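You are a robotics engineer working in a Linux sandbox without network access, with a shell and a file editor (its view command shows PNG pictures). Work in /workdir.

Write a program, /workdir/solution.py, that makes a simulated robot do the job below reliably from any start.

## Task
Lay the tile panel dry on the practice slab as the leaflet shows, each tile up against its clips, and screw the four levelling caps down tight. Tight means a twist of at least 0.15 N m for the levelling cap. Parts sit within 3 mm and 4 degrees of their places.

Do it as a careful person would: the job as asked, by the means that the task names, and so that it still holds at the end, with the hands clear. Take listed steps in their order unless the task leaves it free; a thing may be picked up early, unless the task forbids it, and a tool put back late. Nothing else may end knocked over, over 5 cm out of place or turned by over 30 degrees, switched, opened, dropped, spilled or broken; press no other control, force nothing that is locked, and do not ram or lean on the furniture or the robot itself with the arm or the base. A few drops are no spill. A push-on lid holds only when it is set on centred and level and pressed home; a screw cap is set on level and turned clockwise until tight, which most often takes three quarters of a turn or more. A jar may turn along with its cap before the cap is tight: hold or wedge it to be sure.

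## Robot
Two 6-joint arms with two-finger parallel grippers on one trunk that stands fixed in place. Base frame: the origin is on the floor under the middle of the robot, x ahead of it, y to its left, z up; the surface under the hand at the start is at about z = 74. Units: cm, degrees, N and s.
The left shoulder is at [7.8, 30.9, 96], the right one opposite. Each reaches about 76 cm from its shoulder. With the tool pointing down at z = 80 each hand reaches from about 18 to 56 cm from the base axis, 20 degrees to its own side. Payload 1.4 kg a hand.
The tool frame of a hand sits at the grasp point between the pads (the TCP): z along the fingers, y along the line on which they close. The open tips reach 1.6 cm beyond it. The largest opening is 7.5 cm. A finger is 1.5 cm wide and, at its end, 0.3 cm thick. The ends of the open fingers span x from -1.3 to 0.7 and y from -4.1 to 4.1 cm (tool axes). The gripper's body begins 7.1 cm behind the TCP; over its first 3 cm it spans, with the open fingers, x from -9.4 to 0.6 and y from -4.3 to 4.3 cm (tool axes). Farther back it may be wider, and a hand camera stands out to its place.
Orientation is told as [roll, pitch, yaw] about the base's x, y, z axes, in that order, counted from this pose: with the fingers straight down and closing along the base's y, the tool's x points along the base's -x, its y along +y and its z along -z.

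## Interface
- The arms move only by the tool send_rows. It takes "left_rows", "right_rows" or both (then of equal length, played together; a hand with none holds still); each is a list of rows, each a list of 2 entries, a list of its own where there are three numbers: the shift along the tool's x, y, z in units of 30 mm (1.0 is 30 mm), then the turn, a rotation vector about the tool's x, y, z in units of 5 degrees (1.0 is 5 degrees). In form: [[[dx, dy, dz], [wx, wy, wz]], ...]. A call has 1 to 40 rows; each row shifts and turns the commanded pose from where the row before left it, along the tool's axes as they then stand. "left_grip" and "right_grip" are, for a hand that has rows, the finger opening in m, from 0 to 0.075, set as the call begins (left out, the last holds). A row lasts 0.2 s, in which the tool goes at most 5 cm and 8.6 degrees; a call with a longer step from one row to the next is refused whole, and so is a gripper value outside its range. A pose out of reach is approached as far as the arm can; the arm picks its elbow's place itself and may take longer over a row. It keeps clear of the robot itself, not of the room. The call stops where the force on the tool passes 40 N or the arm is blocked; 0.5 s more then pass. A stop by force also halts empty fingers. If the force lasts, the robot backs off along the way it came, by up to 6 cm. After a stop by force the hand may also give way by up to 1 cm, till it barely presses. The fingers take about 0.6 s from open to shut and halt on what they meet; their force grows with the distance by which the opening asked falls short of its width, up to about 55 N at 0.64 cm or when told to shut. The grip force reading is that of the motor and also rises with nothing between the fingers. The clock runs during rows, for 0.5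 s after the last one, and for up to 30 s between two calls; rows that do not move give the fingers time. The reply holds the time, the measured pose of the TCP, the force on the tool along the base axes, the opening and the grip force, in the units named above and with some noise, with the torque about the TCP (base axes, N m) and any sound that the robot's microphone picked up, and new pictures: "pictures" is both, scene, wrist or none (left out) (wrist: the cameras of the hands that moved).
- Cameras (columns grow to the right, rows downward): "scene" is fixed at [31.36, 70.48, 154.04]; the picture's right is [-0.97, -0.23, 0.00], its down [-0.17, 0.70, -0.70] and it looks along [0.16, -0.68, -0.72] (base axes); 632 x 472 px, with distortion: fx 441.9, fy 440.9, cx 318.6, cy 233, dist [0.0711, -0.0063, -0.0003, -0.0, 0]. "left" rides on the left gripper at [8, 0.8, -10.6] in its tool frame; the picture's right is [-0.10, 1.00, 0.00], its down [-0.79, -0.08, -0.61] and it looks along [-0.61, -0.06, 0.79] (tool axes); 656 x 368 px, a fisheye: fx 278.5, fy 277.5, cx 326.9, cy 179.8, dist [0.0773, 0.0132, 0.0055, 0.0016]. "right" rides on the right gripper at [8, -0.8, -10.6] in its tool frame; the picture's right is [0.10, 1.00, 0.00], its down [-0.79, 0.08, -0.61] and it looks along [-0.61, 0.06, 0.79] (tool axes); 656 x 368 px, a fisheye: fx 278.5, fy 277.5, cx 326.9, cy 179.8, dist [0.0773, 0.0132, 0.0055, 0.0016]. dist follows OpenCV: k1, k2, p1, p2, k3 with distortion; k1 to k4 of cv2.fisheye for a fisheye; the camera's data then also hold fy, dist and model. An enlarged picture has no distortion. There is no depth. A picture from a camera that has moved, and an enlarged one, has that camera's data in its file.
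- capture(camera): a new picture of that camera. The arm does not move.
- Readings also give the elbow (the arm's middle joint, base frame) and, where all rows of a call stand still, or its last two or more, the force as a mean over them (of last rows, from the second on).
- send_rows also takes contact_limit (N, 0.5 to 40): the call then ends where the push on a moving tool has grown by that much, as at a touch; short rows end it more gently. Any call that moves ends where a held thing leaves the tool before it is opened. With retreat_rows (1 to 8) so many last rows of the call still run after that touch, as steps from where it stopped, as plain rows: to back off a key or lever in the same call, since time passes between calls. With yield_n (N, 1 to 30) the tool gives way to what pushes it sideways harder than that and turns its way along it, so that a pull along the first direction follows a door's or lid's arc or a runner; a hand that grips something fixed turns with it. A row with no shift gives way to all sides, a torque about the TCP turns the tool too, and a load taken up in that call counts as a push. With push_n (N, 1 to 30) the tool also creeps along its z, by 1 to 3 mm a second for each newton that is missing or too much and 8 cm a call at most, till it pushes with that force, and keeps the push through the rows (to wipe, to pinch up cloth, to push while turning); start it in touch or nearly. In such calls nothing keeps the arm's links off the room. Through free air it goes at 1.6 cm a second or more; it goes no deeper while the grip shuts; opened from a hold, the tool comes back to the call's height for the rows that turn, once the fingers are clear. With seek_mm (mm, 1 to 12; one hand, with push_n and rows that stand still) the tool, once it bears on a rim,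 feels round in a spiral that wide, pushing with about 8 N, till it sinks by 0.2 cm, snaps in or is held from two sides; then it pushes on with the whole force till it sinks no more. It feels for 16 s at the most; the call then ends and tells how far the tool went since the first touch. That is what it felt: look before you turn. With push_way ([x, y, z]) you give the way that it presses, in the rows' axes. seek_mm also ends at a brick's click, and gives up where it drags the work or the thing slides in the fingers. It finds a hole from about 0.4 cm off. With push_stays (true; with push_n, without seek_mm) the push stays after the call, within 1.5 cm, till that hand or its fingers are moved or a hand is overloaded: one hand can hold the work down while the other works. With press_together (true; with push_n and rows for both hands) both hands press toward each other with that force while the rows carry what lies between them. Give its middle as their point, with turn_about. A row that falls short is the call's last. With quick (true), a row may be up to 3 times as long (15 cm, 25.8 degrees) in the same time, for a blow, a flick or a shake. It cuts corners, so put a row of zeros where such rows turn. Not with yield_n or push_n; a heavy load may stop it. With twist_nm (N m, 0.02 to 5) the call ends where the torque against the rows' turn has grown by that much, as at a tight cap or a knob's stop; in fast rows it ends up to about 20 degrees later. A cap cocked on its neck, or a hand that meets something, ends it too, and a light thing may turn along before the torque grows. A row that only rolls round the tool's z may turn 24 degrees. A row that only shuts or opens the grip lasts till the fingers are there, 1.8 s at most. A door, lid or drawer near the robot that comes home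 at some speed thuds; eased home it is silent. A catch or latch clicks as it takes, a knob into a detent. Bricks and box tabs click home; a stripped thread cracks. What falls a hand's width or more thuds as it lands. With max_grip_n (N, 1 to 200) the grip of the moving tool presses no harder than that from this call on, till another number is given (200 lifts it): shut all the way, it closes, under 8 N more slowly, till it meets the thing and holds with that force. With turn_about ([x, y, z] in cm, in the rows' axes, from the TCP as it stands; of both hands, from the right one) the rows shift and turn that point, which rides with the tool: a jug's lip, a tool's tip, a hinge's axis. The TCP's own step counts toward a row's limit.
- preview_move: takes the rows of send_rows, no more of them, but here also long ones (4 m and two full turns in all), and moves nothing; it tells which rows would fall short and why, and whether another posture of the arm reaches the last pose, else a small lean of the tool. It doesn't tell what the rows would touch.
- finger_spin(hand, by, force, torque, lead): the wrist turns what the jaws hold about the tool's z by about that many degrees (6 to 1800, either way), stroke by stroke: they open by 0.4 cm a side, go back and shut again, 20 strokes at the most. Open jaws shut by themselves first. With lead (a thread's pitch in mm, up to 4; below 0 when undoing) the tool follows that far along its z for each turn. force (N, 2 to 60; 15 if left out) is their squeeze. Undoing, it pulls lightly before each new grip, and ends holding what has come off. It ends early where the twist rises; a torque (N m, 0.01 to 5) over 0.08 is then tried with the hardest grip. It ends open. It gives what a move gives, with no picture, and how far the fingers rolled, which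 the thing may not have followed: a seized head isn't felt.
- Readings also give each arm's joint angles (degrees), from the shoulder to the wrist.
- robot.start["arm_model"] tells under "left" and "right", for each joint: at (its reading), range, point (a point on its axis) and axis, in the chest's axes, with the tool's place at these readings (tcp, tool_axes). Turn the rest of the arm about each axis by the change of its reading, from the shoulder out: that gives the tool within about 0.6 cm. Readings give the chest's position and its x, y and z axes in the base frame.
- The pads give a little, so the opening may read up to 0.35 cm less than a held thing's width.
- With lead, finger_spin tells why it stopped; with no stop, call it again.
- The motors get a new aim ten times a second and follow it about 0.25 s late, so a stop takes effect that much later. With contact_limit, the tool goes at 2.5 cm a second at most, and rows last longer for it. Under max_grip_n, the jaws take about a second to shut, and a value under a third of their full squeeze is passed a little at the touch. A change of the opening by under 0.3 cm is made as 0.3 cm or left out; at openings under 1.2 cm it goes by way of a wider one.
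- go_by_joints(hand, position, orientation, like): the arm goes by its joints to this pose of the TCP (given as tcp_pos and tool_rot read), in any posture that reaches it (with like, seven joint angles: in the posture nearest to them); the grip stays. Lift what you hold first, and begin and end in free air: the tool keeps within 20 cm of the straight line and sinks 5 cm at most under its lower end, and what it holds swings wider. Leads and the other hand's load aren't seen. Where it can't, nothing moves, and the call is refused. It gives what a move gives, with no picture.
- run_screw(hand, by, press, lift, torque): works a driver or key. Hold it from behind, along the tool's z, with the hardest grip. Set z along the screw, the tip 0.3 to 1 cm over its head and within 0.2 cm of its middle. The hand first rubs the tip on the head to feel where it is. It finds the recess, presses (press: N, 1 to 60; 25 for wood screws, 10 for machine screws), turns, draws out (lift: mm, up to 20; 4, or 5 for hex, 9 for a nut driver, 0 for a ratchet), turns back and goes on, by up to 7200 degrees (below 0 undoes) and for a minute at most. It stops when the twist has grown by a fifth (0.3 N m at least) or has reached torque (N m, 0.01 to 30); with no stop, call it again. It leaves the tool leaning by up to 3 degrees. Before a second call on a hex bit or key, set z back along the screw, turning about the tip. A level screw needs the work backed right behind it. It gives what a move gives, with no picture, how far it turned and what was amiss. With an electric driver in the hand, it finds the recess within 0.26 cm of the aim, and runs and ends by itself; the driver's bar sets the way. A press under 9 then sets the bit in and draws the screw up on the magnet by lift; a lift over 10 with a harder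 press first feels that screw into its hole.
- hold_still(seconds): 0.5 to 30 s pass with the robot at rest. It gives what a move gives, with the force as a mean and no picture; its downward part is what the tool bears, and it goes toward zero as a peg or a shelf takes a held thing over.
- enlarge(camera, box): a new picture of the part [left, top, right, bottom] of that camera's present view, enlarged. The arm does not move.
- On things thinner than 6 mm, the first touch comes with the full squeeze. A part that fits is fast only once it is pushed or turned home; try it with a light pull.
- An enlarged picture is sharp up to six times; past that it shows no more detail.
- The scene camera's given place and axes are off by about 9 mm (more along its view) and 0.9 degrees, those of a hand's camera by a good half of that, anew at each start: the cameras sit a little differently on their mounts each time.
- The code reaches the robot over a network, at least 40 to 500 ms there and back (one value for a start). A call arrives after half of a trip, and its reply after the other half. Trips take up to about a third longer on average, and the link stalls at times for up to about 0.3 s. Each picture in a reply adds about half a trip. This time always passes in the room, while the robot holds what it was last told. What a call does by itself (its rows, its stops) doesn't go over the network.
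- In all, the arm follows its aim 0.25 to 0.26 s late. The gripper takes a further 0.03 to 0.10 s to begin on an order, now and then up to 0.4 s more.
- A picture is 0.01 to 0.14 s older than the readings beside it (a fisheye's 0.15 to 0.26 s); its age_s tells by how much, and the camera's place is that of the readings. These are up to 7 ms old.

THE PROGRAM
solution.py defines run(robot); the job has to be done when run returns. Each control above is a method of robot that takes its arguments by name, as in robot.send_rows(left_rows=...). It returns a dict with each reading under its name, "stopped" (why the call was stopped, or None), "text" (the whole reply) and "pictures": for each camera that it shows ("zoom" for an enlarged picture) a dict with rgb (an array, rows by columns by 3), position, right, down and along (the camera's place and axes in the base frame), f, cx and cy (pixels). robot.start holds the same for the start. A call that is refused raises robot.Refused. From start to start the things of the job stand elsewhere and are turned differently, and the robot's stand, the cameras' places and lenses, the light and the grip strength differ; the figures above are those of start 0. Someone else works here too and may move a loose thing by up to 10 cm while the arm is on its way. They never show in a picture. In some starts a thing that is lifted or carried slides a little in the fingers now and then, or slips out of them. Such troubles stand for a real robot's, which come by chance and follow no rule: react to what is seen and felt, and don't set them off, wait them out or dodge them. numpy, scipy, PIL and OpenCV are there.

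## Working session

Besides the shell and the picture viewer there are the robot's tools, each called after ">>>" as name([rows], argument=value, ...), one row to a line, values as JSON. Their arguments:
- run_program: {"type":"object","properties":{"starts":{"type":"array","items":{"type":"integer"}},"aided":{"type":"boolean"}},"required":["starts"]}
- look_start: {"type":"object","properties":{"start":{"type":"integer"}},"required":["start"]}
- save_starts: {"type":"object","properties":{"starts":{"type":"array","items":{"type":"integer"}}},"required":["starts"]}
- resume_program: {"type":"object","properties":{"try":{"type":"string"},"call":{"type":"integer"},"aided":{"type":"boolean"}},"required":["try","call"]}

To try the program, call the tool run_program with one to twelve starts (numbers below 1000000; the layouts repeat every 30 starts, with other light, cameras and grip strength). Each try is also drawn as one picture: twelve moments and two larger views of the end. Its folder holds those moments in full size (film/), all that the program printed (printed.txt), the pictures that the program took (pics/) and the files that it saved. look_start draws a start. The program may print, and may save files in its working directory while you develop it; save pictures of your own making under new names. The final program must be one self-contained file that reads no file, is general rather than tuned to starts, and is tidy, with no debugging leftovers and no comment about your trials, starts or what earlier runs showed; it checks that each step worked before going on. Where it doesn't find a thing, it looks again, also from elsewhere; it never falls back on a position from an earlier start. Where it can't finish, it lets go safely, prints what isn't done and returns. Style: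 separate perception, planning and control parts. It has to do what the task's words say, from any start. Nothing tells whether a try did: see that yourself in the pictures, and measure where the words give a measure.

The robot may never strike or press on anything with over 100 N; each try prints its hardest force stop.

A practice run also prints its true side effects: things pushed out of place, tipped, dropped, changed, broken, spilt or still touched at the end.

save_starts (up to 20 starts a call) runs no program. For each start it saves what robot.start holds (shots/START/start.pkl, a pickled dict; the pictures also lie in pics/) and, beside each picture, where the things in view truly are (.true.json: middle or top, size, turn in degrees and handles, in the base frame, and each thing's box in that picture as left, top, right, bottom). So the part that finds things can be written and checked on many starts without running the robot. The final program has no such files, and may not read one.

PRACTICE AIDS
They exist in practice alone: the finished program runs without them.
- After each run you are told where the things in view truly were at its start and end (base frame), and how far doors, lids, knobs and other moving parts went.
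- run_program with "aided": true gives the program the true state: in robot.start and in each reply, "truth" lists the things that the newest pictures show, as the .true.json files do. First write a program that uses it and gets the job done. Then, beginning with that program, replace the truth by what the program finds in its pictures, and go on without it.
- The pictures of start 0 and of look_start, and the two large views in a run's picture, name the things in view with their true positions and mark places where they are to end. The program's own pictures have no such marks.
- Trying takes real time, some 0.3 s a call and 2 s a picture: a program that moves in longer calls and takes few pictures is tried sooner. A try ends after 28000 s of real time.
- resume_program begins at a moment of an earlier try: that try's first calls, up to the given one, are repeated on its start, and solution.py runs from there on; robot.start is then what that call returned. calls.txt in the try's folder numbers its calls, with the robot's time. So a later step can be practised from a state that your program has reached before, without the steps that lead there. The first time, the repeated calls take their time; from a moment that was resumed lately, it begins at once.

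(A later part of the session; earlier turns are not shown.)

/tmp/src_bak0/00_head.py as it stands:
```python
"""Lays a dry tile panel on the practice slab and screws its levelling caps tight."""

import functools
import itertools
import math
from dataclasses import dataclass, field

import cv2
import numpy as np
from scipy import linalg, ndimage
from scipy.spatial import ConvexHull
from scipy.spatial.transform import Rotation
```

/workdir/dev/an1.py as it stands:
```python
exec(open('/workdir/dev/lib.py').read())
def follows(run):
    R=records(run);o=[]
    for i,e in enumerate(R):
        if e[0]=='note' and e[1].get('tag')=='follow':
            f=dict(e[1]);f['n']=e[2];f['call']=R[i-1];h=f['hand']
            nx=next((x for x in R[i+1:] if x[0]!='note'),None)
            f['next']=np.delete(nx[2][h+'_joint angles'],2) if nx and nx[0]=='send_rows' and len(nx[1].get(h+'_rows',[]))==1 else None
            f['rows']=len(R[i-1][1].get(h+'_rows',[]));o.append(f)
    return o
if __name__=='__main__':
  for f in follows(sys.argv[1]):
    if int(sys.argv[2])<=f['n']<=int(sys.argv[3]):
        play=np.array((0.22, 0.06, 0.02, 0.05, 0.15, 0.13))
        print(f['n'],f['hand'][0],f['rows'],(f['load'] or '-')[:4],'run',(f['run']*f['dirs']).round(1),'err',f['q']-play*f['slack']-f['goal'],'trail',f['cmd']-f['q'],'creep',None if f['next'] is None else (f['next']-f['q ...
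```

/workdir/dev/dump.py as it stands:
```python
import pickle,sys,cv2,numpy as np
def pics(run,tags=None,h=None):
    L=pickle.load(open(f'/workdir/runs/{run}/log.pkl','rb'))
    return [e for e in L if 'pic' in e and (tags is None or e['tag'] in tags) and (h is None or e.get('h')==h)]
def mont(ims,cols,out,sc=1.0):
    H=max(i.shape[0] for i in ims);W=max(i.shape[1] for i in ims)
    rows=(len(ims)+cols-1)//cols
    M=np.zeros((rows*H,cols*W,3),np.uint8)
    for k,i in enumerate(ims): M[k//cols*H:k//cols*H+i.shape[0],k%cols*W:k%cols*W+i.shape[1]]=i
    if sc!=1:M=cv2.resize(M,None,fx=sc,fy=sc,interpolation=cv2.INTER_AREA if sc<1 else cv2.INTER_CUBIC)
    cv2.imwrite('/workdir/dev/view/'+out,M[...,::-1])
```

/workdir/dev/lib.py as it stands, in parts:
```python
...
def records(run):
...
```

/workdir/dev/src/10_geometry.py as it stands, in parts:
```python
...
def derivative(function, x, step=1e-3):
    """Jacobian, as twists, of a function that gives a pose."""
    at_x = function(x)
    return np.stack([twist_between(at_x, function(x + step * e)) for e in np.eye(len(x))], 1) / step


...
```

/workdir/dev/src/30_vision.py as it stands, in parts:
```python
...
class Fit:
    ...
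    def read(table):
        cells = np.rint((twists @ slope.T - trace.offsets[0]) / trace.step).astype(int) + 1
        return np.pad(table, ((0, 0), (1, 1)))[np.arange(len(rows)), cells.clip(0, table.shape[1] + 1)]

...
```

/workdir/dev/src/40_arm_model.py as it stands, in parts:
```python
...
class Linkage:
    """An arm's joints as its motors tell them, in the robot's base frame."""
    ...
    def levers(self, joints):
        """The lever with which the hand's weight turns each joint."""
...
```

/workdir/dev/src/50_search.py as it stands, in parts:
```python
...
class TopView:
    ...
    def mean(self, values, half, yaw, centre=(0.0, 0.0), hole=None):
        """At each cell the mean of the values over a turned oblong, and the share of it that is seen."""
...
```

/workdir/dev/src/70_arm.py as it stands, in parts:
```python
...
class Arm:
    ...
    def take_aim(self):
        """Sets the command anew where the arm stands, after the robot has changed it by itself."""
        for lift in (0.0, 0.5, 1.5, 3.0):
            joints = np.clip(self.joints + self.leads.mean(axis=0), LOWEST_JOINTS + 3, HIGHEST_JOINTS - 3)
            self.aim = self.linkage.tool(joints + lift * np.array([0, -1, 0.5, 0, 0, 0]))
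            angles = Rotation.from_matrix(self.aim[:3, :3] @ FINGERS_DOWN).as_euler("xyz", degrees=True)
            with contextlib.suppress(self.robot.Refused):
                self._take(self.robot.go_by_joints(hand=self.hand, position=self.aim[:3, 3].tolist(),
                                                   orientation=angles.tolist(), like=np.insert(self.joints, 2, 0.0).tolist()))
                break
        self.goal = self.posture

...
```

View /workdir/dev/view/a.png

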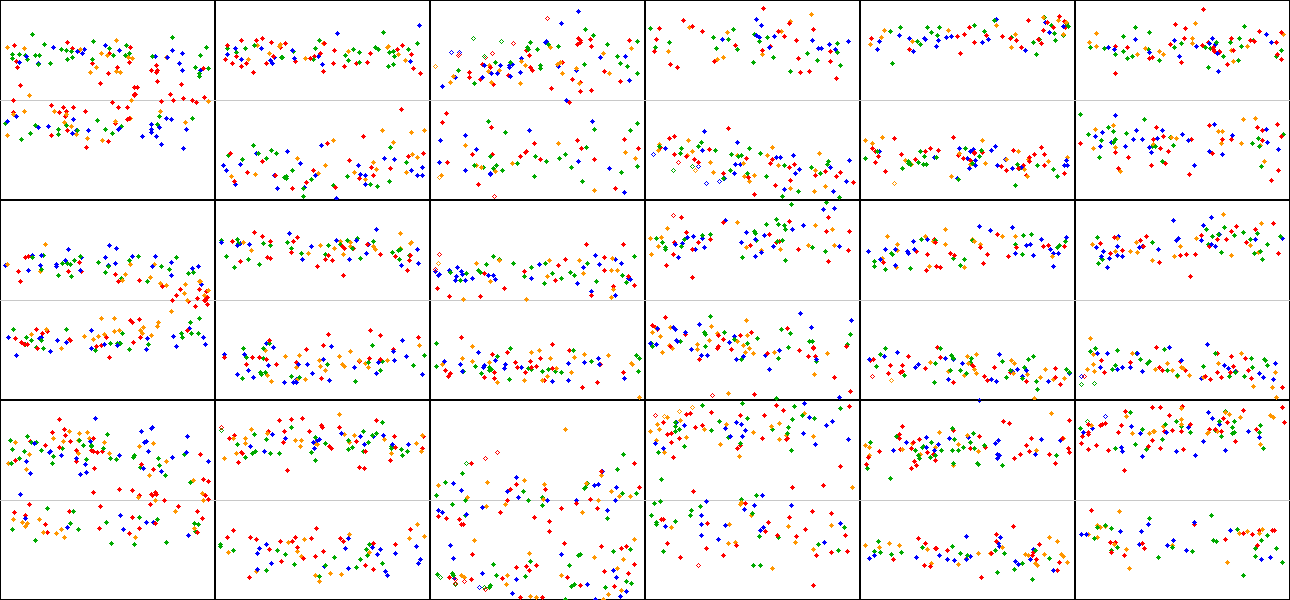

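```bash
cd /workdir/dev; cat > an3.py <<'EOF'
exec(open('/workdir/dev/lib.py').read())
D={s:[e[1] for e in records(f'011_start{s}') if e[0]=='note' and e[1]['tag']=='tr'] for s in(24,2,9)}
K=Linkage(-1,(0,0,96))
for i,(s,L) in enumerate(D.items()):
    A={k:np.array([t[k] for t in L]) for k in('q','q1','q2','c','r','d','k')};n=np.array([len(t['sh']) for t in L])
    tr=(A['c']-A['q2']);mv=(A['q2']-A['q'])*A['d'];v=np.array([np.abs(t['cm'][-1]-(t['cm'][-3] if len(t['cm'])>2 else t['c0'])) for t in L])
    res=np.zeros_like(tr);print(s)
    for j in range(6):
        m=mv[:,j]>.1;d=A['d'][:,j]
        X=np.stack([(A['k']==k)*x for k in range(3) for x in(np.ones(len(d)),d)]+[d*v[:,j],d*A['r'][:,j]],1)
        b=np.linalg.lstsq(X[m],tr[m,j],rcond=None)[0];r=tr[:,j]-X@b;res[:,j]=r*m
        best=[]
        for sg in(1+0*d,d):
            fs=np.arange(.02,3,.002);q=A['q2'][m,j];p=np.abs(np.exp(2j*np.pi*fs[:,None]*q)@(r*sg)[m])/m.sum()*2
            best.append(f'P={1/fs[p.argmax()]:.2f} a={p.max():.2f}')
        print('  J',j+1,'sd %.2f'%r[m].std(),'mid',b[0:6:2],'half',b[1:6:2],'v,r',b[6:],best)
    print(np.corrcoef(res.T)[1:4,1:4].ravel()[[1,2,5]])
    for k in range(3):
        m=A['k']==k;J=derivative(K.tool,A['q2'][m].mean(0));print('  tool sd',(res[m]@J.T).std(0))
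EOF
python3 an3.py
```

```text
24
  J 1 sd 0.12 mid [0.11 0.07 0.12] half [0.37 0.36 0.37] v,r [-0.08  0.02] ['P=8.93 a=0.05', 'P=3.79 a=0.04']
  J 2 sd 0.22 mid [-0.26 -0.37 -0.06] half [1.62 1.67 1.22] v,r [-0.05 -0.01] ['P=0.36 a=0.07', 'P=0.39 a=0.07']
  J 3 sd 0.32 mid [-0.14 -0.02 -0.36] half [0.86 0.8  0.9 ] v,r [-0.04  0.06] ['P=1.23 a=0.13', 'P=1.20 a=0.11']
  J 4 sd 0.24 mid [-0.06 -0.13 -0.02] half [0.79 0.95 0.81] v,r [-0.02  0.07] ['P=0.37 a=0.09', 'P=3.16 a=0.10']
  J 5 sd 0.11 mid [-0.01  0.06  0.04] half [0.7  0.7  0.69] v,r [-0.01  0.04] ['P=2.13 a=0.04', 'P=0.36 a=0.05']
  J 6 sd 0.13 mid [ 0.07 -0.    0.14] half [0.57 0.6  0.54] v,r [-0.    0.01] ['P=2.92 a=0.05', 'P=0.89 a=0.05']
[-0.6   0.43 -0.55]
  tool sd [0.11 0.08 0.12 0.13 0.27 0.13]
  tool sd [0.12 0.12 0.18 0.13 0.3  0.13]
  tool sd [0.11 0.07 0.1  0.11 0.25 0.12]
2
  J 1 sd 0.08 mid [ 0.01 -0.04 -0.03] half [0.41 0.41 0.45] v,r [-0.08 -0.  ] ['P=0.38 a=0.03', 'P=0.43 a=0.03']
  J 2 sd 0.18 mid [-0.1  -0.17 -0.09] half [1.59 1.71 1.28] v,r [-0.06 -0.01] ['P=0.51 a=0.06', 'P=0.36 a=0.07']
  J 3 sd 0.22 mid [-0.4  -0.43 -0.35] half [0.88 0.88 0.94] v,r [-0.    0.02] ['P=0.70 a=0.07', 'P=0.35 a=0.06']
  J 4 sd 0.18 mid [0.06 0.19 0.14] half [0.71 0.78 0.7 ] v,r [0.02 0.02] ['P=1.02 a=0.06', 'P=0.35 a=0.07']
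  J 5 sd 0.12 mid [-0.09 -0.13 -0.09] half [0.69 0.67 0.66] v,r [-0.    0.03] ['P=1.98 a=0.04', 'P=0.40 a=0.04']
  J 6 sd 0.12 mid [-0.04 -0.06 -0.07] half [0.65 0.69 0.68] v,r [0.01 0.03] ['P=0.72 a=0.05', 'P=0.44 a=0.05']
[-0.58  0.55 -0.59]
  tool sd [0.08 0.06 0.11 0.14 0.23 0.12]
  tool sd [0.09 0.07 0.14 0.11 0.27 0.13]
  tool sd [0.06 0.05 0.07 0.11 0.18 0.11]
9
  J 1 sd 0.14 mid [0.07 0.1  0.17] half [0.39 0.41 0.43] v,r [-0.1   0.01] ['P=0.48 a=0.06', 'P=0.42 a=0.05']
  J 2 sd 0.26 mid [-0.02  0.1   0.07] half [1.51 1.58 1.24] v,r [-0.05  0.02] ['P=9.43 a=0.09', 'P=2.21 a=0.10']
  J 3 sd 0.39 mid [-0.55 -0.87 -0.78] half [0.7  0.78 0.73] v,r [-0.03  0.07] ['P=9.62 a=0.18', 'P=1.74 a=0.14']
  J 4 sd 0.27 mid [0.19 0.39 0.47] half [0.69 0.75 0.58] v,r [0.01 0.04] ['P=1.17 a=0.09', 'P=0.77 a=0.11']
  J 5 sd 0.12 mid [-0.05  0.03  0.01] half [0.61 0.59 0.64] v,r [-0.01  0.03] ['P=0.42 a=0.05', 'P=0.69 a=0.04']
  J 6 sd 0.14 mid [0.14 0.17 0.26] half [0.61 0.64 0.61] v,r [0.02 0.02] ['P=0.43 a=0.06', 'P=0.37 a=0.06']
[-0.57  0.37 -0.65]
  tool sd [0.14 0.11 0.14 0.15 0.28 0.13]
  tool sd [0.12 0.14 0.24 0.14 0.32 0.13]
  tool sd [0.11 0.07 0.11 0.12 0.24 0.13]
```

```bash
cd /workdir/dev; cat > an4.py <<'EOF'
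exec(open('/workdir/dev/lib.py').read())
D={s:[e[1] for e in records(f'011_start{s}') if e[0]=='note' and e[1]['tag']=='tr'] for s in(24,2,9)}
K=Linkage(-1,(0,0,96))
for i,(s,L) in enumerate(D.items()):
    A={k:np.array([t[k] for t in L]) for k in('q','q1','q2','c','r','d','k','c0')};n=np.array([len(t['sh']) for t in L])
    tr=(A['c']-A['q2']);mv=(A['q2']-A['q'])*A['d'];v=np.array([(t['cm'][-1]-(t['cm'][-3] if len(t['cm'])>2 else t['c0'])) for t in L]);print(s)
    for j in range(6):
        m=mv[:,j]>.1;d=A['d'][:,j]
        X0=np.stack([(A['k']==k)*x for k in range(3) for x in(np.ones(len(d)),d)]+[v[:,j],d*A['r'][:,j]],1)
        r=tr[:,j]-X0@np.linalg.lstsq(X0[m],tr[m,j],rcond=None)[0]
        o=[f'sd {r[m].std():.2f} ac {np.corrcoef(r[1:],r[:-1])[0,1]:.2f}']
        dq=A['q2']-np.array([A['q2'][A['k']==k].mean(0) for k in A['k']])
        for nm,E in(('dirs',A['d']*(np.arange(6)!=j)),('v',v*(np.arange(6)!=j)),('dq',dq),('rev',(A['d']*(A['d']!=np.roll(A['d'],1,0)))[:,j:j+1])):
            X=np.c_[X0,E];b=np.linalg.lstsq(X[m],tr[m,j],rcond=None)[0];o.append(f'{nm} {(tr[:,j]-X@b)[m].std():.2f} {b[8:] if (tr[:,j]-X@b)[m].std()<.85*r[m].std() else ""}')
        print(' J',j+1,*o,sep=' | ')
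EOF
python3 an4.py
```

```text
24
 J | 1 | sd 0.12 ac 0.17 | dirs 0.11  | v 0.11  | dq 0.11  | rev 0.11 
 J | 2 | sd 0.22 ac 0.20 | dirs 0.21  | v 0.21  | dq 0.21  | rev 0.22 
 J | 3 | sd 0.32 ac 0.23 | dirs 0.31  | v 0.30  | dq 0.30  | rev 0.32 
 J | 4 | sd 0.24 ac 0.11 | dirs 0.23  | v 0.23  | dq 0.23  | rev 0.24 
 J | 5 | sd 0.11 ac -0.01 | dirs 0.10  | v 0.10  | dq 0.10  | rev 0.11 
 J | 6 | sd 0.13 ac 0.24 | dirs 0.13  | v 0.13  | dq 0.13  | rev 0.13 
2
 J | 1 | sd 0.08 ac 0.13 | dirs 0.08  | v 0.08  | dq 0.08  | rev 0.08 
 J | 2 | sd 0.18 ac 0.16 | dirs 0.18  | v 0.17  | dq 0.17  | rev 0.18 
 J | 3 | sd 0.22 ac 0.07 | dirs 0.21  | v 0.21  | dq 0.21  | rev 0.22 
 J | 4 | sd 0.18 ac 0.08 | dirs 0.18  | v 0.17  | dq 0.17  | rev 0.18 
 J | 5 | sd 0.12 ac 0.05 | dirs 0.12  | v 0.12  | dq 0.12  | rev 0.12 
 J | 6 | sd 0.12 ac 0.20 | dirs 0.12  | v 0.12  | dq 0.11  | rev 0.12 
9
 J | 1 | sd 0.14 ac 0.04 | dirs 0.14  | v 0.14  | dq 0.14  | rev 0.14 
 J | 2 | sd 0.26 ac 0.28 | dirs 0.25  | v 0.25  | dq 0.24  | rev 0.25 
 J | 3 | sd 0.39 ac 0.29 | dirs 0.37  | v 0.38  | dq 0.34  | rev 0.39 
 J | 4 | sd 0.27 ac 0.25 | dirs 0.27  | v 0.26  | dq 0.24  | rev 0.27 
 J | 5 | sd 0.12 ac 0.16 | dirs 0.12  | v 0.12  | dq 0.12  | rev 0.12 
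 J | 6 | sd 0.14 ac -0.05 | dirs 0.14  | v 0.14  | dq 0.14  | rev 0.14 
```

```bash
cd /workdir/dev; python3 - <<'EOF'
exec(open('/workdir/dev/an1.py').read().split("if __name__")[0])
R=records('010_start24')
for e in R:
    if e[0]=='refused':print('REFUSED',e[2][:300])
    elif e[0] not in('note','start') and (e[2]['stopped'] or 'reach' in e[2]['text'] or e[0]=='go_by_joints'):print(e[2]['_n'],e[0],repr(e[2]['text'][:260]),e[2]['left_joint angles'])
print([e[2]['text'][:200] for e in R if e[0]=='send_rows' and e[2]['_n'] in(91,103)], sum(e[0]=='capture' for e in R))
K=Linkage(-1,(0,0,96));L=[e[1] for e in records('011_start2') if e[0]=='note' and e[1]['tag']=='tr']
for k in range(3):print(K.levers(np.mean([t['q2'] for t in L if t['k']==k],0)))
for f in follows('010_start24'):
    if f['load'] in('tile','trim') and f['next'] is not None:
        K=Linkage(1 if f['hand']=='left' else -1,(0,0,96));J=derivative(K.tool,f['q'])[2]
        half=np.array((.35,1.5,.85,.8,.7,.62));mid=np.array((.1,-.3,-.1,-.1,0,.05))*(f['hand']=='right')
        print(f['n'],f['hand'][0],f['load'],'dz',J[1:5],'res',np.where(f['run']>1,f['cmd']-f['next']-mid-half*f['dirs'],np.nan)[1:5])
EOF
```

```text
232 send_rows 'time: 479.3\nleft_tcp_pos: [44.71, -6.22, 79.51]\nleft_tool_rot: [1.5, -8.9, -107.4]\nleft_contact_force: [5.5, -6.1, 5.6]\nleft_moment: [0.06, 0.12, -0.05]\nleft_grip_width: 4.92\nleft_grasp_force: 42.5\nleft_joint angles: [45.0, 74.9, 0.0, 26.4, 73.2, 82.8, -61.9]\n' [45.0, 74.9, 0.0, 26.4, 73.2, 82.8, -61.9]
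233 go_by_joints 'time: 480.4\nleft_tcp_pos: [44.05, -5.62, 78.68]\nleft_tool_rot: [0.0, -8.1, -106.9]\nleft_contact_force: [6.7, -7.4, 6.7]\nleft_moment: [-0.16, 0.01, 0.13]\nleft_grip_width: 4.92\nleft_grasp_force: 43.1\nleft_joint angles: [45.1, 73.4, 0.0, 31.3, 71.4, 82.9, -61.6]\n' [45.1, 73.4, 0.0, 31.3, 71.4, 82.9, -61.6]
277 send_rows 'time: 593.7\nleft_tcp_pos: [48.41, -5.41, 79.76]\nleft_tool_rot: [38.6, -57.4, -161.5]\nleft_contact_force: [-11.3, 3.6, 0.5]\nleft_moment: [-0.17, -0.17, 0.0]\nleft_grip_width: 4.9\nleft_grasp_force: 42.3\nleft_joint angles: [25.8, 80.2, 0.0, 29.6, 75.0, 25.0, -117.' [25.8, 80.2, 0.0, 29.6, 75.0, 25.0, -117.1]
278 go_by_joints 'time: 594.8\nleft_tcp_pos: [47.61, -5.17, 78.81]\nleft_tool_rot: [36.3, -60.5, -159.0]\nleft_contact_force: [10.5, -3.4, 1.6]\nleft_moment: [0.34, -0.11, -0.19]\nleft_grip_width: 4.9\nleft_grasp_force: 42.9\nleft_joint angles: [25.7, 80.5, 0.0, 31.8, 74.8, 23.6, -116' [25.7, 80.5, 0.0, 31.8, 74.8, 23.6, -116.3]
279 send_rows 'time: 596.9\nleft_tcp_pos: [48.38, -5.4, 79.98]\nleft_tool_rot: [40.2, -58.6, -162.2]\nleft_contact_force: [4.2, -1.9, 0.2]\nleft_mean force: [0.75, -0.31, 0.23]\nleft_moment: [0.05, 0.06, -0.03]\nleft_grip_width: 7.5\nleft_grasp_force: 0.1\nleft_joint angles: [25.5, ' [25.5, 79.0, 0.0, 32.2, 73.2, 23.6, -116.3]
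280 go_by_joints 'time: 598.0\nleft_tcp_pos: [48.39, -5.35, 79.83]\nleft_tool_rot: [39.9, -58.7, -161.9]\nleft_contact_force: [7.6, -2.7, -0.6]\nleft_moment: [0.03, 0.1, -0.09]\nleft_grip_width: 7.5\nleft_grasp_force: 0.0\nleft_joint angles: [25.5, 79.3, 0.0, 32.1, 73.2, 23.5, -116.3]' [25.5, 79.3, 0.0, 32.1, 73.2, 23.5, -116.3]
['time: 193.4\nleft_tcp_pos: [28.09, 42.48, 95.55]\nleft_tool_rot: [0.1, 1.1, 0.1]\nleft_contact_force: [-0.9, -1.3, -0.5]\nleft_mean force: [-0.6, -0.35, 0.08]\nleft_moment: [-0.06, -0.02, 0.02]\nleft_grip_w', 'time: 214.3\nleft_tcp_pos: [28.09, 42.51, 95.53]\nleft_tool_rot: [0.1, 1.1, 0.1]\nleft_contact_force: [-0.5, -0.3, 0.1]\nleft_mean force: [-0.46, -0.7, -0.27]\nleft_moment: [-0.03, -0.06, 0.04]\nleft_grip_w'] 0
[ 0.    2.76  1.72  1.6  -1.04  0.  ]
[ 0.    8.62  6.77  6.82 -0.19  0.  ]
[ 0.   -6.27  0.4   1.05  0.08  0.  ]
48 r trim dz [-0.71 -0.31  0.1  -0.14] res [-0.12 -0.59  0.67   nan]
51 r trim dz [-1.03 -0.61 -0.19  0.07] res [ 0.66 -1.03 -0.28  0.3 ]
55 r trim dz [-1.04 -0.62 -0.19  0.07] res [-0.36  1.21 -0.97   nan]
58 r trim dz [-1.04 -0.6  -0.17  0.08] res [ 0.13  0.96 -0.62  0.27]
70 r trim dz [-0.8  -0.41  0.02  0.07] res [-0.35 -0.39  0.36   nan]
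73 r trim dz [-0.71 -0.34  0.08 -0.09] res [  nan  0.35 -0.04 -0.52]
77 r trim dz [-0.71 -0.32  0.09 -0.1 ] res [ 0.29 -0.08 -0.19   nan]
80 r trim dz [-0.71 -0.33  0.08 -0.08] res [ nan 0.38  nan 0.93]
176 r tile dz [-0.42 -0.34 -0.03 -0.01] res [ 0.28 -0.55  0.42   nan]
179 r tile dz [-0.84 -0.46 -0.03 -0.05] res [-0.44  0.14   nan -0.45]
183 r tile dz [-0.84 -0.46 -0.04 -0.06] res [0.72 0.37  nan  nan]
186 r tile dz [-0.85 -0.44 -0.01 -0.03] res [ 1.17 -0.07  0.19 -0.29]
199 l tile dz [-0.73 -0.37  0.05  0.02] res [-1.13 -0.14 -0.04   nan]
202 l tile dz [-0.7  -0.38  0.03  0.09] res [  nan -0.16   nan  0.44]
209 l tile dz [-0.7  -0.41 -0.03 -0.04] res [nan nan nan nan]
212 l tile dz [-0.7  -0.41 -0.05 -0.07] res [  nan  0.13 -1.01 -0.97]
224 l tile dz [-0.46 -0.41 -0.09 -0.01] res [ 0.38 -0.21 -0.75   nan]
227 l tile dz [-0.9  -0.53 -0.11 -0.05] res [-0.74  0.56   nan -0.24]
236 l tile dz [-0.9  -0.56 -0.12 -0.05] res [-0.2   0.   -0.17 -0.34]
245 r tile dz [-0.34 -0.27  0.03 -0.01] res [ 0.21 -0.32  0.3    nan]
248 r tile dz [-0.75 -0.37  0.06  0.04] res [ 0.31 -0.91   nan   nan]
252 r tile dz [-0.75 -0.36  0.06  0.04] res [ 1.6  -0.75 -0.32   nan]
255 r tile dz [-0.75 -0.38  0.03  0.02] res [ 1.16  0.79 -1.44 -0.19]
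263 l tile dz [-0.65 -0.53 -0.24 -0.03] res [-0.21 -0.39  0.05 -0.2 ]
266 l tile dz [-0.64 -0.45 -0.27 -0.03] res [-0.26 -0.3  -0.18   nan]
268 l tile dz [-0.64 -0.51 -0.27 -0.03] res [-0.22   nan -0.59   nan]
271 l tile dz [-0.94 -0.53 -0.1  -0.18] res [ 0.42 -1.55   nan -1.34]
```

```bash
cd /workdir/dev; wc -l src/*.py
```

```text
   13 src/00_head.py
  204 src/10_geometry.py
  133 src/20_things.py
  265 src/30_vision.py
  144 src/40_arm_model.py
  136 src/50_search.py
  199 src/55_scene.py
  124 src/60_room.py
  151 src/62_grips.py
  183 src/64_routes.py
   38 src/66_pushes.py
  189 src/70_arm.py
  201 src/80_skills.py
 1980 total
```

```bash
cd /workdir/dev; cat src/00_head.py src/10_geometry.py src/20_things.py
```

```text
"""Lays a dry tile panel on the practice slab and screws its levelling caps tight."""

import contextlib
import functools
import itertools
import math
from dataclasses import dataclass, field

import cv2
import numpy as np
from scipy import linalg, ndimage
from scipy.spatial import ConvexHull
from scipy.spatial.transform import Rotation


# =============================================================================
# Geometry: poses are 4 x 4 matrices, lengths are in cm, angles in degrees
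# =============================================================================

X_AXIS, Y_AXIS, UP = np.eye(3)
FINGERS_DOWN = np.diag([-1.0, 1.0, -1.0])


def unit(v):
    v = np.asarray(v, float)
    return v / np.maximum(np.linalg.norm(v, axis=-1, keepdims=True), 1e-12)


def norm(v):
    return float(np.linalg.norm(v))


def columns(rows):
    return tuple(np.array(column) for column in zip(*rows))


def lowest_at(values):
    """The index of the least value of an array."""
    return np.unravel_index(values.argmin(), values.shape)


def turn(vector):
    """Rotation matrix of a rotation vector."""
    return cv2.Rodrigues(np.radians(np.asarray(vector, float)))[0]


def turn_vector(rotation):
    return np.degrees(Rotation.from_matrix(rotation).as_rotvec())


def turn_between(a, b):
    """The shortest rotation vector that takes direction a to direction b."""
    axis = np.cross(a, b)
    return unit(axis) * math.degrees(math.atan2(norm(axis), np.dot(a, b)))


def pose(position=(0, 0, 0), rotation=None):
    result = np.eye(4)
    result[:3, 3] = position
    if rotation is not None:
        result[:3, :3] = rotation
    return result


def flat_pose(position, yaw=0.0):
    return pose(position, turn(UP * yaw))


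def inverse(p):
    return pose(-p[:3, :3].T @ p[:3, 3], p[:3, :3].T)


def apply(p, points):
    return np.asarray(points, float) @ p[:3, :3].T + p[:3, 3]


def shifted(poses, shift):
    result = np.array(poses)
    result[..., :3, 3] += shift
    return result


def turned_about(p, vector, centre):
    rotation = turn(vector)
    return pose(centre + rotation @ (p[:3, 3] - centre), rotation @ p[:3, :3])


def moved(p, twist):
    """The pose shifted by twist[:3] and turned about its origin by twist[3:], in outer axes."""
    return pose(p[:3, 3] + twist[:3], turn(twist[3:]) @ p[:3, :3])


def twist_between(a, b):
    """The twist that moves pose a to pose b."""
    return np.concatenate([b[:3, 3] - a[:3, 3], turn_vector(b[:3, :3] @ a[:3, :3].T)])


def yaw_of(p):
    return math.degrees(math.atan2(p[1, 0], p[0, 0]))


def lean_of(p):
    return math.degrees(math.acos(min(1.0, max(-1.0, p[2, 2]))))


def wrap(angle, period=360.0):
    return (angle + period / 2) % period - period / 2


def tool_rotation(yaw, tilt=0.0, roll=0.0):
    """Fingers down, tilted forward about their closing line, rolled sideways, then yawed."""
    return turn(UP * yaw) @ turn(X_AXIS * roll) @ turn(Y_AXIS * -tilt) @ FINGERS_DOWN


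def spread_of(shifts, turns, axes=np.eye(3)):
    """Covariance of a twist, from its standard deviations along the given axes."""
    sigmas = np.concatenate([np.broadcast_to(shifts, 3), np.broadcast_to(turns, 3)])
    root = np.kron(np.eye(2), axes) * sigmas
    return root @ root.T


def spread_at(spread, lever):
    """A twist's spread, told for a point that lies at a lever's end."""
    carry = np.eye(6)
    carry[:3, 3:] = np.radians(np.cross(np.eye(3), lever).T)
    return carry @ spread @ carry.T


def derivative(function, x, step=1e-3):
    """Jacobian, as twists, of a function that gives a pose."""
    at_x = function(x)
    return np.stack([twist_between(at_x, function(x + step * e)) for e in np.eye(len(x))], 1) / step


class Solid:
    """A convex solid: its corners, its face planes and the edges between its faces."""

    def __init__(self, corners):
        self.corners = np.asarray(corners, float)
        hull = ConvexHull(self.corners)
        self.planes = np.unique(hull.equations.round(6), axis=0)
        self.triangles = list(zip(self.corners[hull.simplices], hull.equations[:, :3]))
        self.edges = []
        for i, neighbours in enumerate(hull.neighbors):
            for k, j in enumerate(neighbours):
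                one, other = hull.equations[i, :3], hull.equations[j, :3]
                if i < j and one @ other < 0.9995:
                    a, b = self.corners[np.delete(hull.simplices[i], k)]
                    self.edges.append((a, b, one, other))

    def crossed(self, start, ends, margin=0.0):
        """Which straight stretches from one start pass through the solid, grown by the margin."""
        at_start = self.planes[:, :3] @ start + self.planes[:, 3] - margin
        change = (ends - start) @ self.planes[:, :3].T
        change[np.abs(change) < 1e-9] = 1e-9
        share = -at_start / change
        enter = np.where(change < 0, share, 0.0).max(axis=-1)
        leave = np.where(change > 0, share, 1.0).min(axis=-1)
        return np.maximum(enter, 0.0) < np.minimum(leave, 1.0)

    def distance(self, points):
        """How far points lie outside the solid, along its face normals."""
        return (points @ self.planes[:, :3].T + self.planes[:, 3]).max(axis=-1)


def oblong(half_x, half_y, z, centre=(0.0, 0.0)):
    return [(centre[0] + i * half_x, centre[1] + j * half_y, z)
            for i, j in ((-1, -1), (1, -1), (1, 1), (-1, 1))]


def block(half_x, half_y, low, high, centre=(0.0, 0.0)):
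    return Solid(oblong(half_x, half_y, low, centre) + oblong(half_x, half_y, high, centre))


def ring(radius, z, count=24):
    angles = np.arange(count) * 2 * np.pi / count
    return [(radius * np.cos(a), radius * np.sin(a), z) for a in angles]


class Shape:
    """A thing as convex solids, with points along the edges by which pictures show it.

    Each point has the direction of its edge and the normals of the two faces that meet there.
    Where lines are given, each by its ends and its outward direction, they stand for the edges.
    Marks are edges within the outline, such as the rim of a hole, each with the number of its solid.
    """

    def __init__(self, solids, spacing, lines=(), marks=()):
        self.solids = solids
        self.corners = np.concatenate([solid.corners for solid in solids])
        self.centre = (self.corners.min(axis=0) + self.corners.max(axis=0)) / 2
        self.radius = np.linalg.norm(self.corners - self.centre, axis=1).max()
        edges = ([(a, b, outward, outward, -1) for a, b, outward in lines]
                 or [edge + (i,) for i, solid in enumerate(solids) for edge in solid.edges])
        rows = []
        for marked, (a, b, one, other, owner) in [(False, edge) for edge in edges] + [(True, mark) for mark in marks]:
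            count = max(1, round(norm(b - a) / spacing))
            for share in (np.arange(count) + 0.5) / count:
                rows.append((a + share * (b - a), unit(b - a), one, other, owner, marked))
        self.points, self.along, self.one, self.other, self.owner, self.marked = columns(rows)

    def skin(self):
        """Points strewn over the surface, and its normals there."""
        triangles, normals = columns(pair for solid in self.solids for pair in solid.triangles)
        areas = np.linalg.norm(np.cross(triangles[:, 1] - triangles[:, 0], triangles[:, 2] - triangles[:, 0]), axis=1)
        random = np.random.default_rng(0)
        chosen = random.choice(len(areas), 300, p=areas / areas.sum())
        points = np.einsum("ni,nij->nj", random.dirichlet((1, 1, 1), len(chosen)), triangles[chosen])
        outside = self.distance(points + 0.05 * normals[chosen]) > 0
        return points[outside], normals[chosen][outside]

    def distance(self, points):
        return np.min([solid.distance(points) for solid in self.solids], axis=0)

    def hides(self, eye, points, margin):
        return np.any([solid.crossed(eye, points, margin) for solid in self.solids], axis=0)


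# =============================================================================
# The things of the job. The work frame lies on the middle of the slab's top, with x across the
# slab away from the robot and y along it. A part's frame lies in the middle of its underside.
# =============================================================================

SLAB_HALF = (11.54, 17.555)
TABLE_Z, BOARD_Z = -2.2, -1.0
SLAB_Z_IN_BASE = 76.2
ROW_PITCH, TILE_PITCH = 5.36, 10.36
POCKET_HALF, POCKET_DEPTH = (1.553, 1.849), 0.2
GROOVE_HALF, GROOVE_DEPTH, GROOVE_Y = (7.925, 0.534), 0.3, 15.996
POCKETS = [(i * ROW_PITCH / 2, j * TILE_PITCH / 2) for i in (1, -1) for j in (1, -1)]
GROOVES = [(0.0, GROOVE_Y), (0.0, -GROOVE_Y)]
TILE_THICKNESS, STRAP_TOP, CAP_HEIGHT = 1.0, 3.12, 3.4


def rim(centre, half, around_hollow):
    """The four lines round an oblong on the slab's top, each with the direction off that top."""
    corners = np.array(oblong(*half, 0.0, centre))
    sides = zip(corners, np.roll(corners, -1, axis=0))
    return [(a, b, unit(np.cross(UP, b - a)) * (1 if around_hollow else -1)) for a, b in sides]


def slab_shape():
    lines = rim((0.0, 0.0), SLAB_HALF, False)
    lines += [line for centre in POCKETS for line in rim(centre, POCKET_HALF, True)]
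    lines += [line for centre in GROOVES for line in rim(centre, GROOVE_HALF, True)]
    return Shape([block(*SLAB_HALF, TABLE_Z, 0.0)], 0.5, lines)


def clip_shape():
    strap = Solid(oblong(0.145, 0.73, 0.19) + oblong(0.145, 0.73, 2.86) + oblong(0.04, 0.52, STRAP_TOP))
    rib = Solid(oblong(1.31, 0.14, 0.19) + oblong(1.31, 0.14, 0.62) + oblong(1.31, 0.02, 0.8))
    return Shape([block(1.5, 1.8, 0.0, 0.17), strap, rib], 0.3)


def loop(corners, facing, outward, solid):
    """Marks round a face; the faces next to it look outward, or inward round a hole."""
    corners = np.array(corners)
    return [(a, b, facing, unit(unit(np.cross(b - a, UP)) * outward + facing * (outward < 0)), solid)
            for a, b in zip(corners, np.roll(corners, -1, axis=0))]


def cap_shape():
    flange = Solid(ring(1.88, 0.0) + ring(1.88, 0.49) + ring(1.31, 1.08))
    body = Solid(ring(1.32, 1.08) + ring(1.32, CAP_HEIGHT))
    marks = (loop(ring(0.77, CAP_HEIGHT, 12), UP, -1, 1) + loop(ring(0.8, 0.35, 12), -UP, -1, 0)
             + loop(ring(1.88, 0.49), UP, 1, 0))
    return Shape([flange, body], 0.4, marks=marks)


def tile_shape():
    solid = Solid(oblong(2.37, 4.87, 0.0) + oblong(2.5, 5.0, 0.13) + oblong(2.5, 5.0, 0.92) + oblong(2.42, 4.92, 1.0))
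    return Shape([solid], 0.5, marks=loop(oblong(2.47, 4.97, 0.97), UP, 1, 0))


@dataclass(eq=False)
class Kind:
    """A kind of thing. Its colours are blobs in the space of log(r/g), log(b/g) and the log of
    the brightness, all against the slab's grey: each is a middle and three widths.
    growth tells by how many pixels its outline usually looks too wide."""
    name: str
    sort: str
    shape: Shape
    colours: list
    growth: float = 0.0


TILE_SHAPE = tile_shape()
SLAB = Kind("slab", "slab", slab_shape(), [((0, 0, -0.1), (0.12, 0.12, 0.45))])
WHITE = Kind("white tile", "tile", TILE_SHAPE, [((0.0, 0.015, 0.13), (0.04, 0.07, 0.15)),
                                                ((0.07, -0.1, -0.35), (0.035, 0.05, 0.2))])
GREEN = Kind("green tile", "tile", TILE_SHAPE, [((-0.33, -0.12, -0.7), (0.08, 0.06, 0.35)),
                                                ((-0.16, -0.05, -0.25), (0.04, 0.04, 0.15))], -0.8)
BLACK = Kind("black tile", "tile", TILE_SHAPE, [((0.01, 0.01, -0.85), (0.035, 0.05, 0.25))], -0.35)
TRIM = Kind("edge trim", "trim", Shape([block(7.86, 0.5, 0.0, 1.22)], 0.5),
            [((0.2, -0.6, -0.35), (0.04, 0.07, 0.3)), ((0.38, -0.9, -0.8), (0.06, 0.15, 0.3))])
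CLIP = Kind("levelling clip", "clip", clip_shape(), [((0.24, -1.55, -0.55), (0.06, 0.3, 0.4)),
                                                    ((0.1, -0.95, -0.15), (0.05, 0.15, 0.25))])
CAP = Kind("levelling cap", "cap", cap_shape(), [((1.1, -0.17, -0.95), (0.17, 0.13, 0.4)),
                                                ((1.0, -0.1, -1.9), (0.17, 0.13, 0.3))])
STOCK = {CLIP: 4, CAP: 4, GREEN: 4, WHITE: 4, BLACK: 1, TRIM: 2}


@dataclass(eq=False)
class Part:
    kind: Kind
    pose: np.ndarray
    spread: np.ndarray = None
    credit: float = 0.0
    placed: bool = False
    failed_grips: list = field(default_factory=list)

    @property
    def centre(self):
        return apply(self.pose, self.kind.shape.centre)

    def distance(self, points):
        return self.kind.shape.distance(apply(inverse(self.pose), points))


# A finger in the tool frame, with y counted outward from its pad. Its sections, from the tip on,
# are z, least x, greatest x and thickness; its outline is the one that the hand's camera sees.
FINGER_TIP = 1.46
FINGER_SECTIONS = [(FINGER_TIP, -0.6, 0.6, 0.28), (-1.4, -3.1, 0.6, 0.76), (-4.0, -6.0, 0.6, 1.9),
                   (-4.7, -9.4, 0.6, 2.2), (-6.6, -9.4, 0.6, 2.5)]
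FINGER_OUTLINE = [(-3.98, 0.148, -2.53), (-1.86, 0.004, -0.15), (-0.557, 0.0, 1.297), (-0.228, 0.003, 1.336),
                  (0.488, 0.006, 1.342), (0.598, 0.234, 1.339), (0.567, 0.311, 1.155), (0.581, 0.759, -1.403),
                  (0.603, 1.46, -3.12)]
WIDEST_OPENING = 7.5


@functools.lru_cache(maxsize=64)
def hand_shape(opening):
    """The gripper with its fingers that far open, in the tool frame."""
    def corners(side, z, least, greatest, thickness):
        return [(x, side * (opening / 2 + y), z) for x in (least, greatest) for y in (0, thickness)]

    fingers = [Solid(corners(side, *a) + corners(side, *b))
               for side in (1, -1) for a, b in zip(FINGER_SECTIONS, FINGER_SECTIONS[1:])]
    return Shape(fingers + [block(5.1, 4.3, -10.1, -6.1, (-4.4, 0.0))], 0.4)


def open_fingers(opening):
    lines = []
    for side in (1, -1):
        points = (np.array(FINGER_OUTLINE) + Y_AXIS * opening / 2) * (1, side, 1)
        outward = [-side * Y_AXIS] * 4 + [UP] + [side * Y_AXIS] * 3
        lines += zip(points, points[1:], outward)
    shape = Shape([block(2.0, opening / 2, -3.0, 1.4)], 0.15, lines)
    return Kind("fingers", "hand", shape, [((0, 0, -1.5), (0.2, 0.2, 0.5))])
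```

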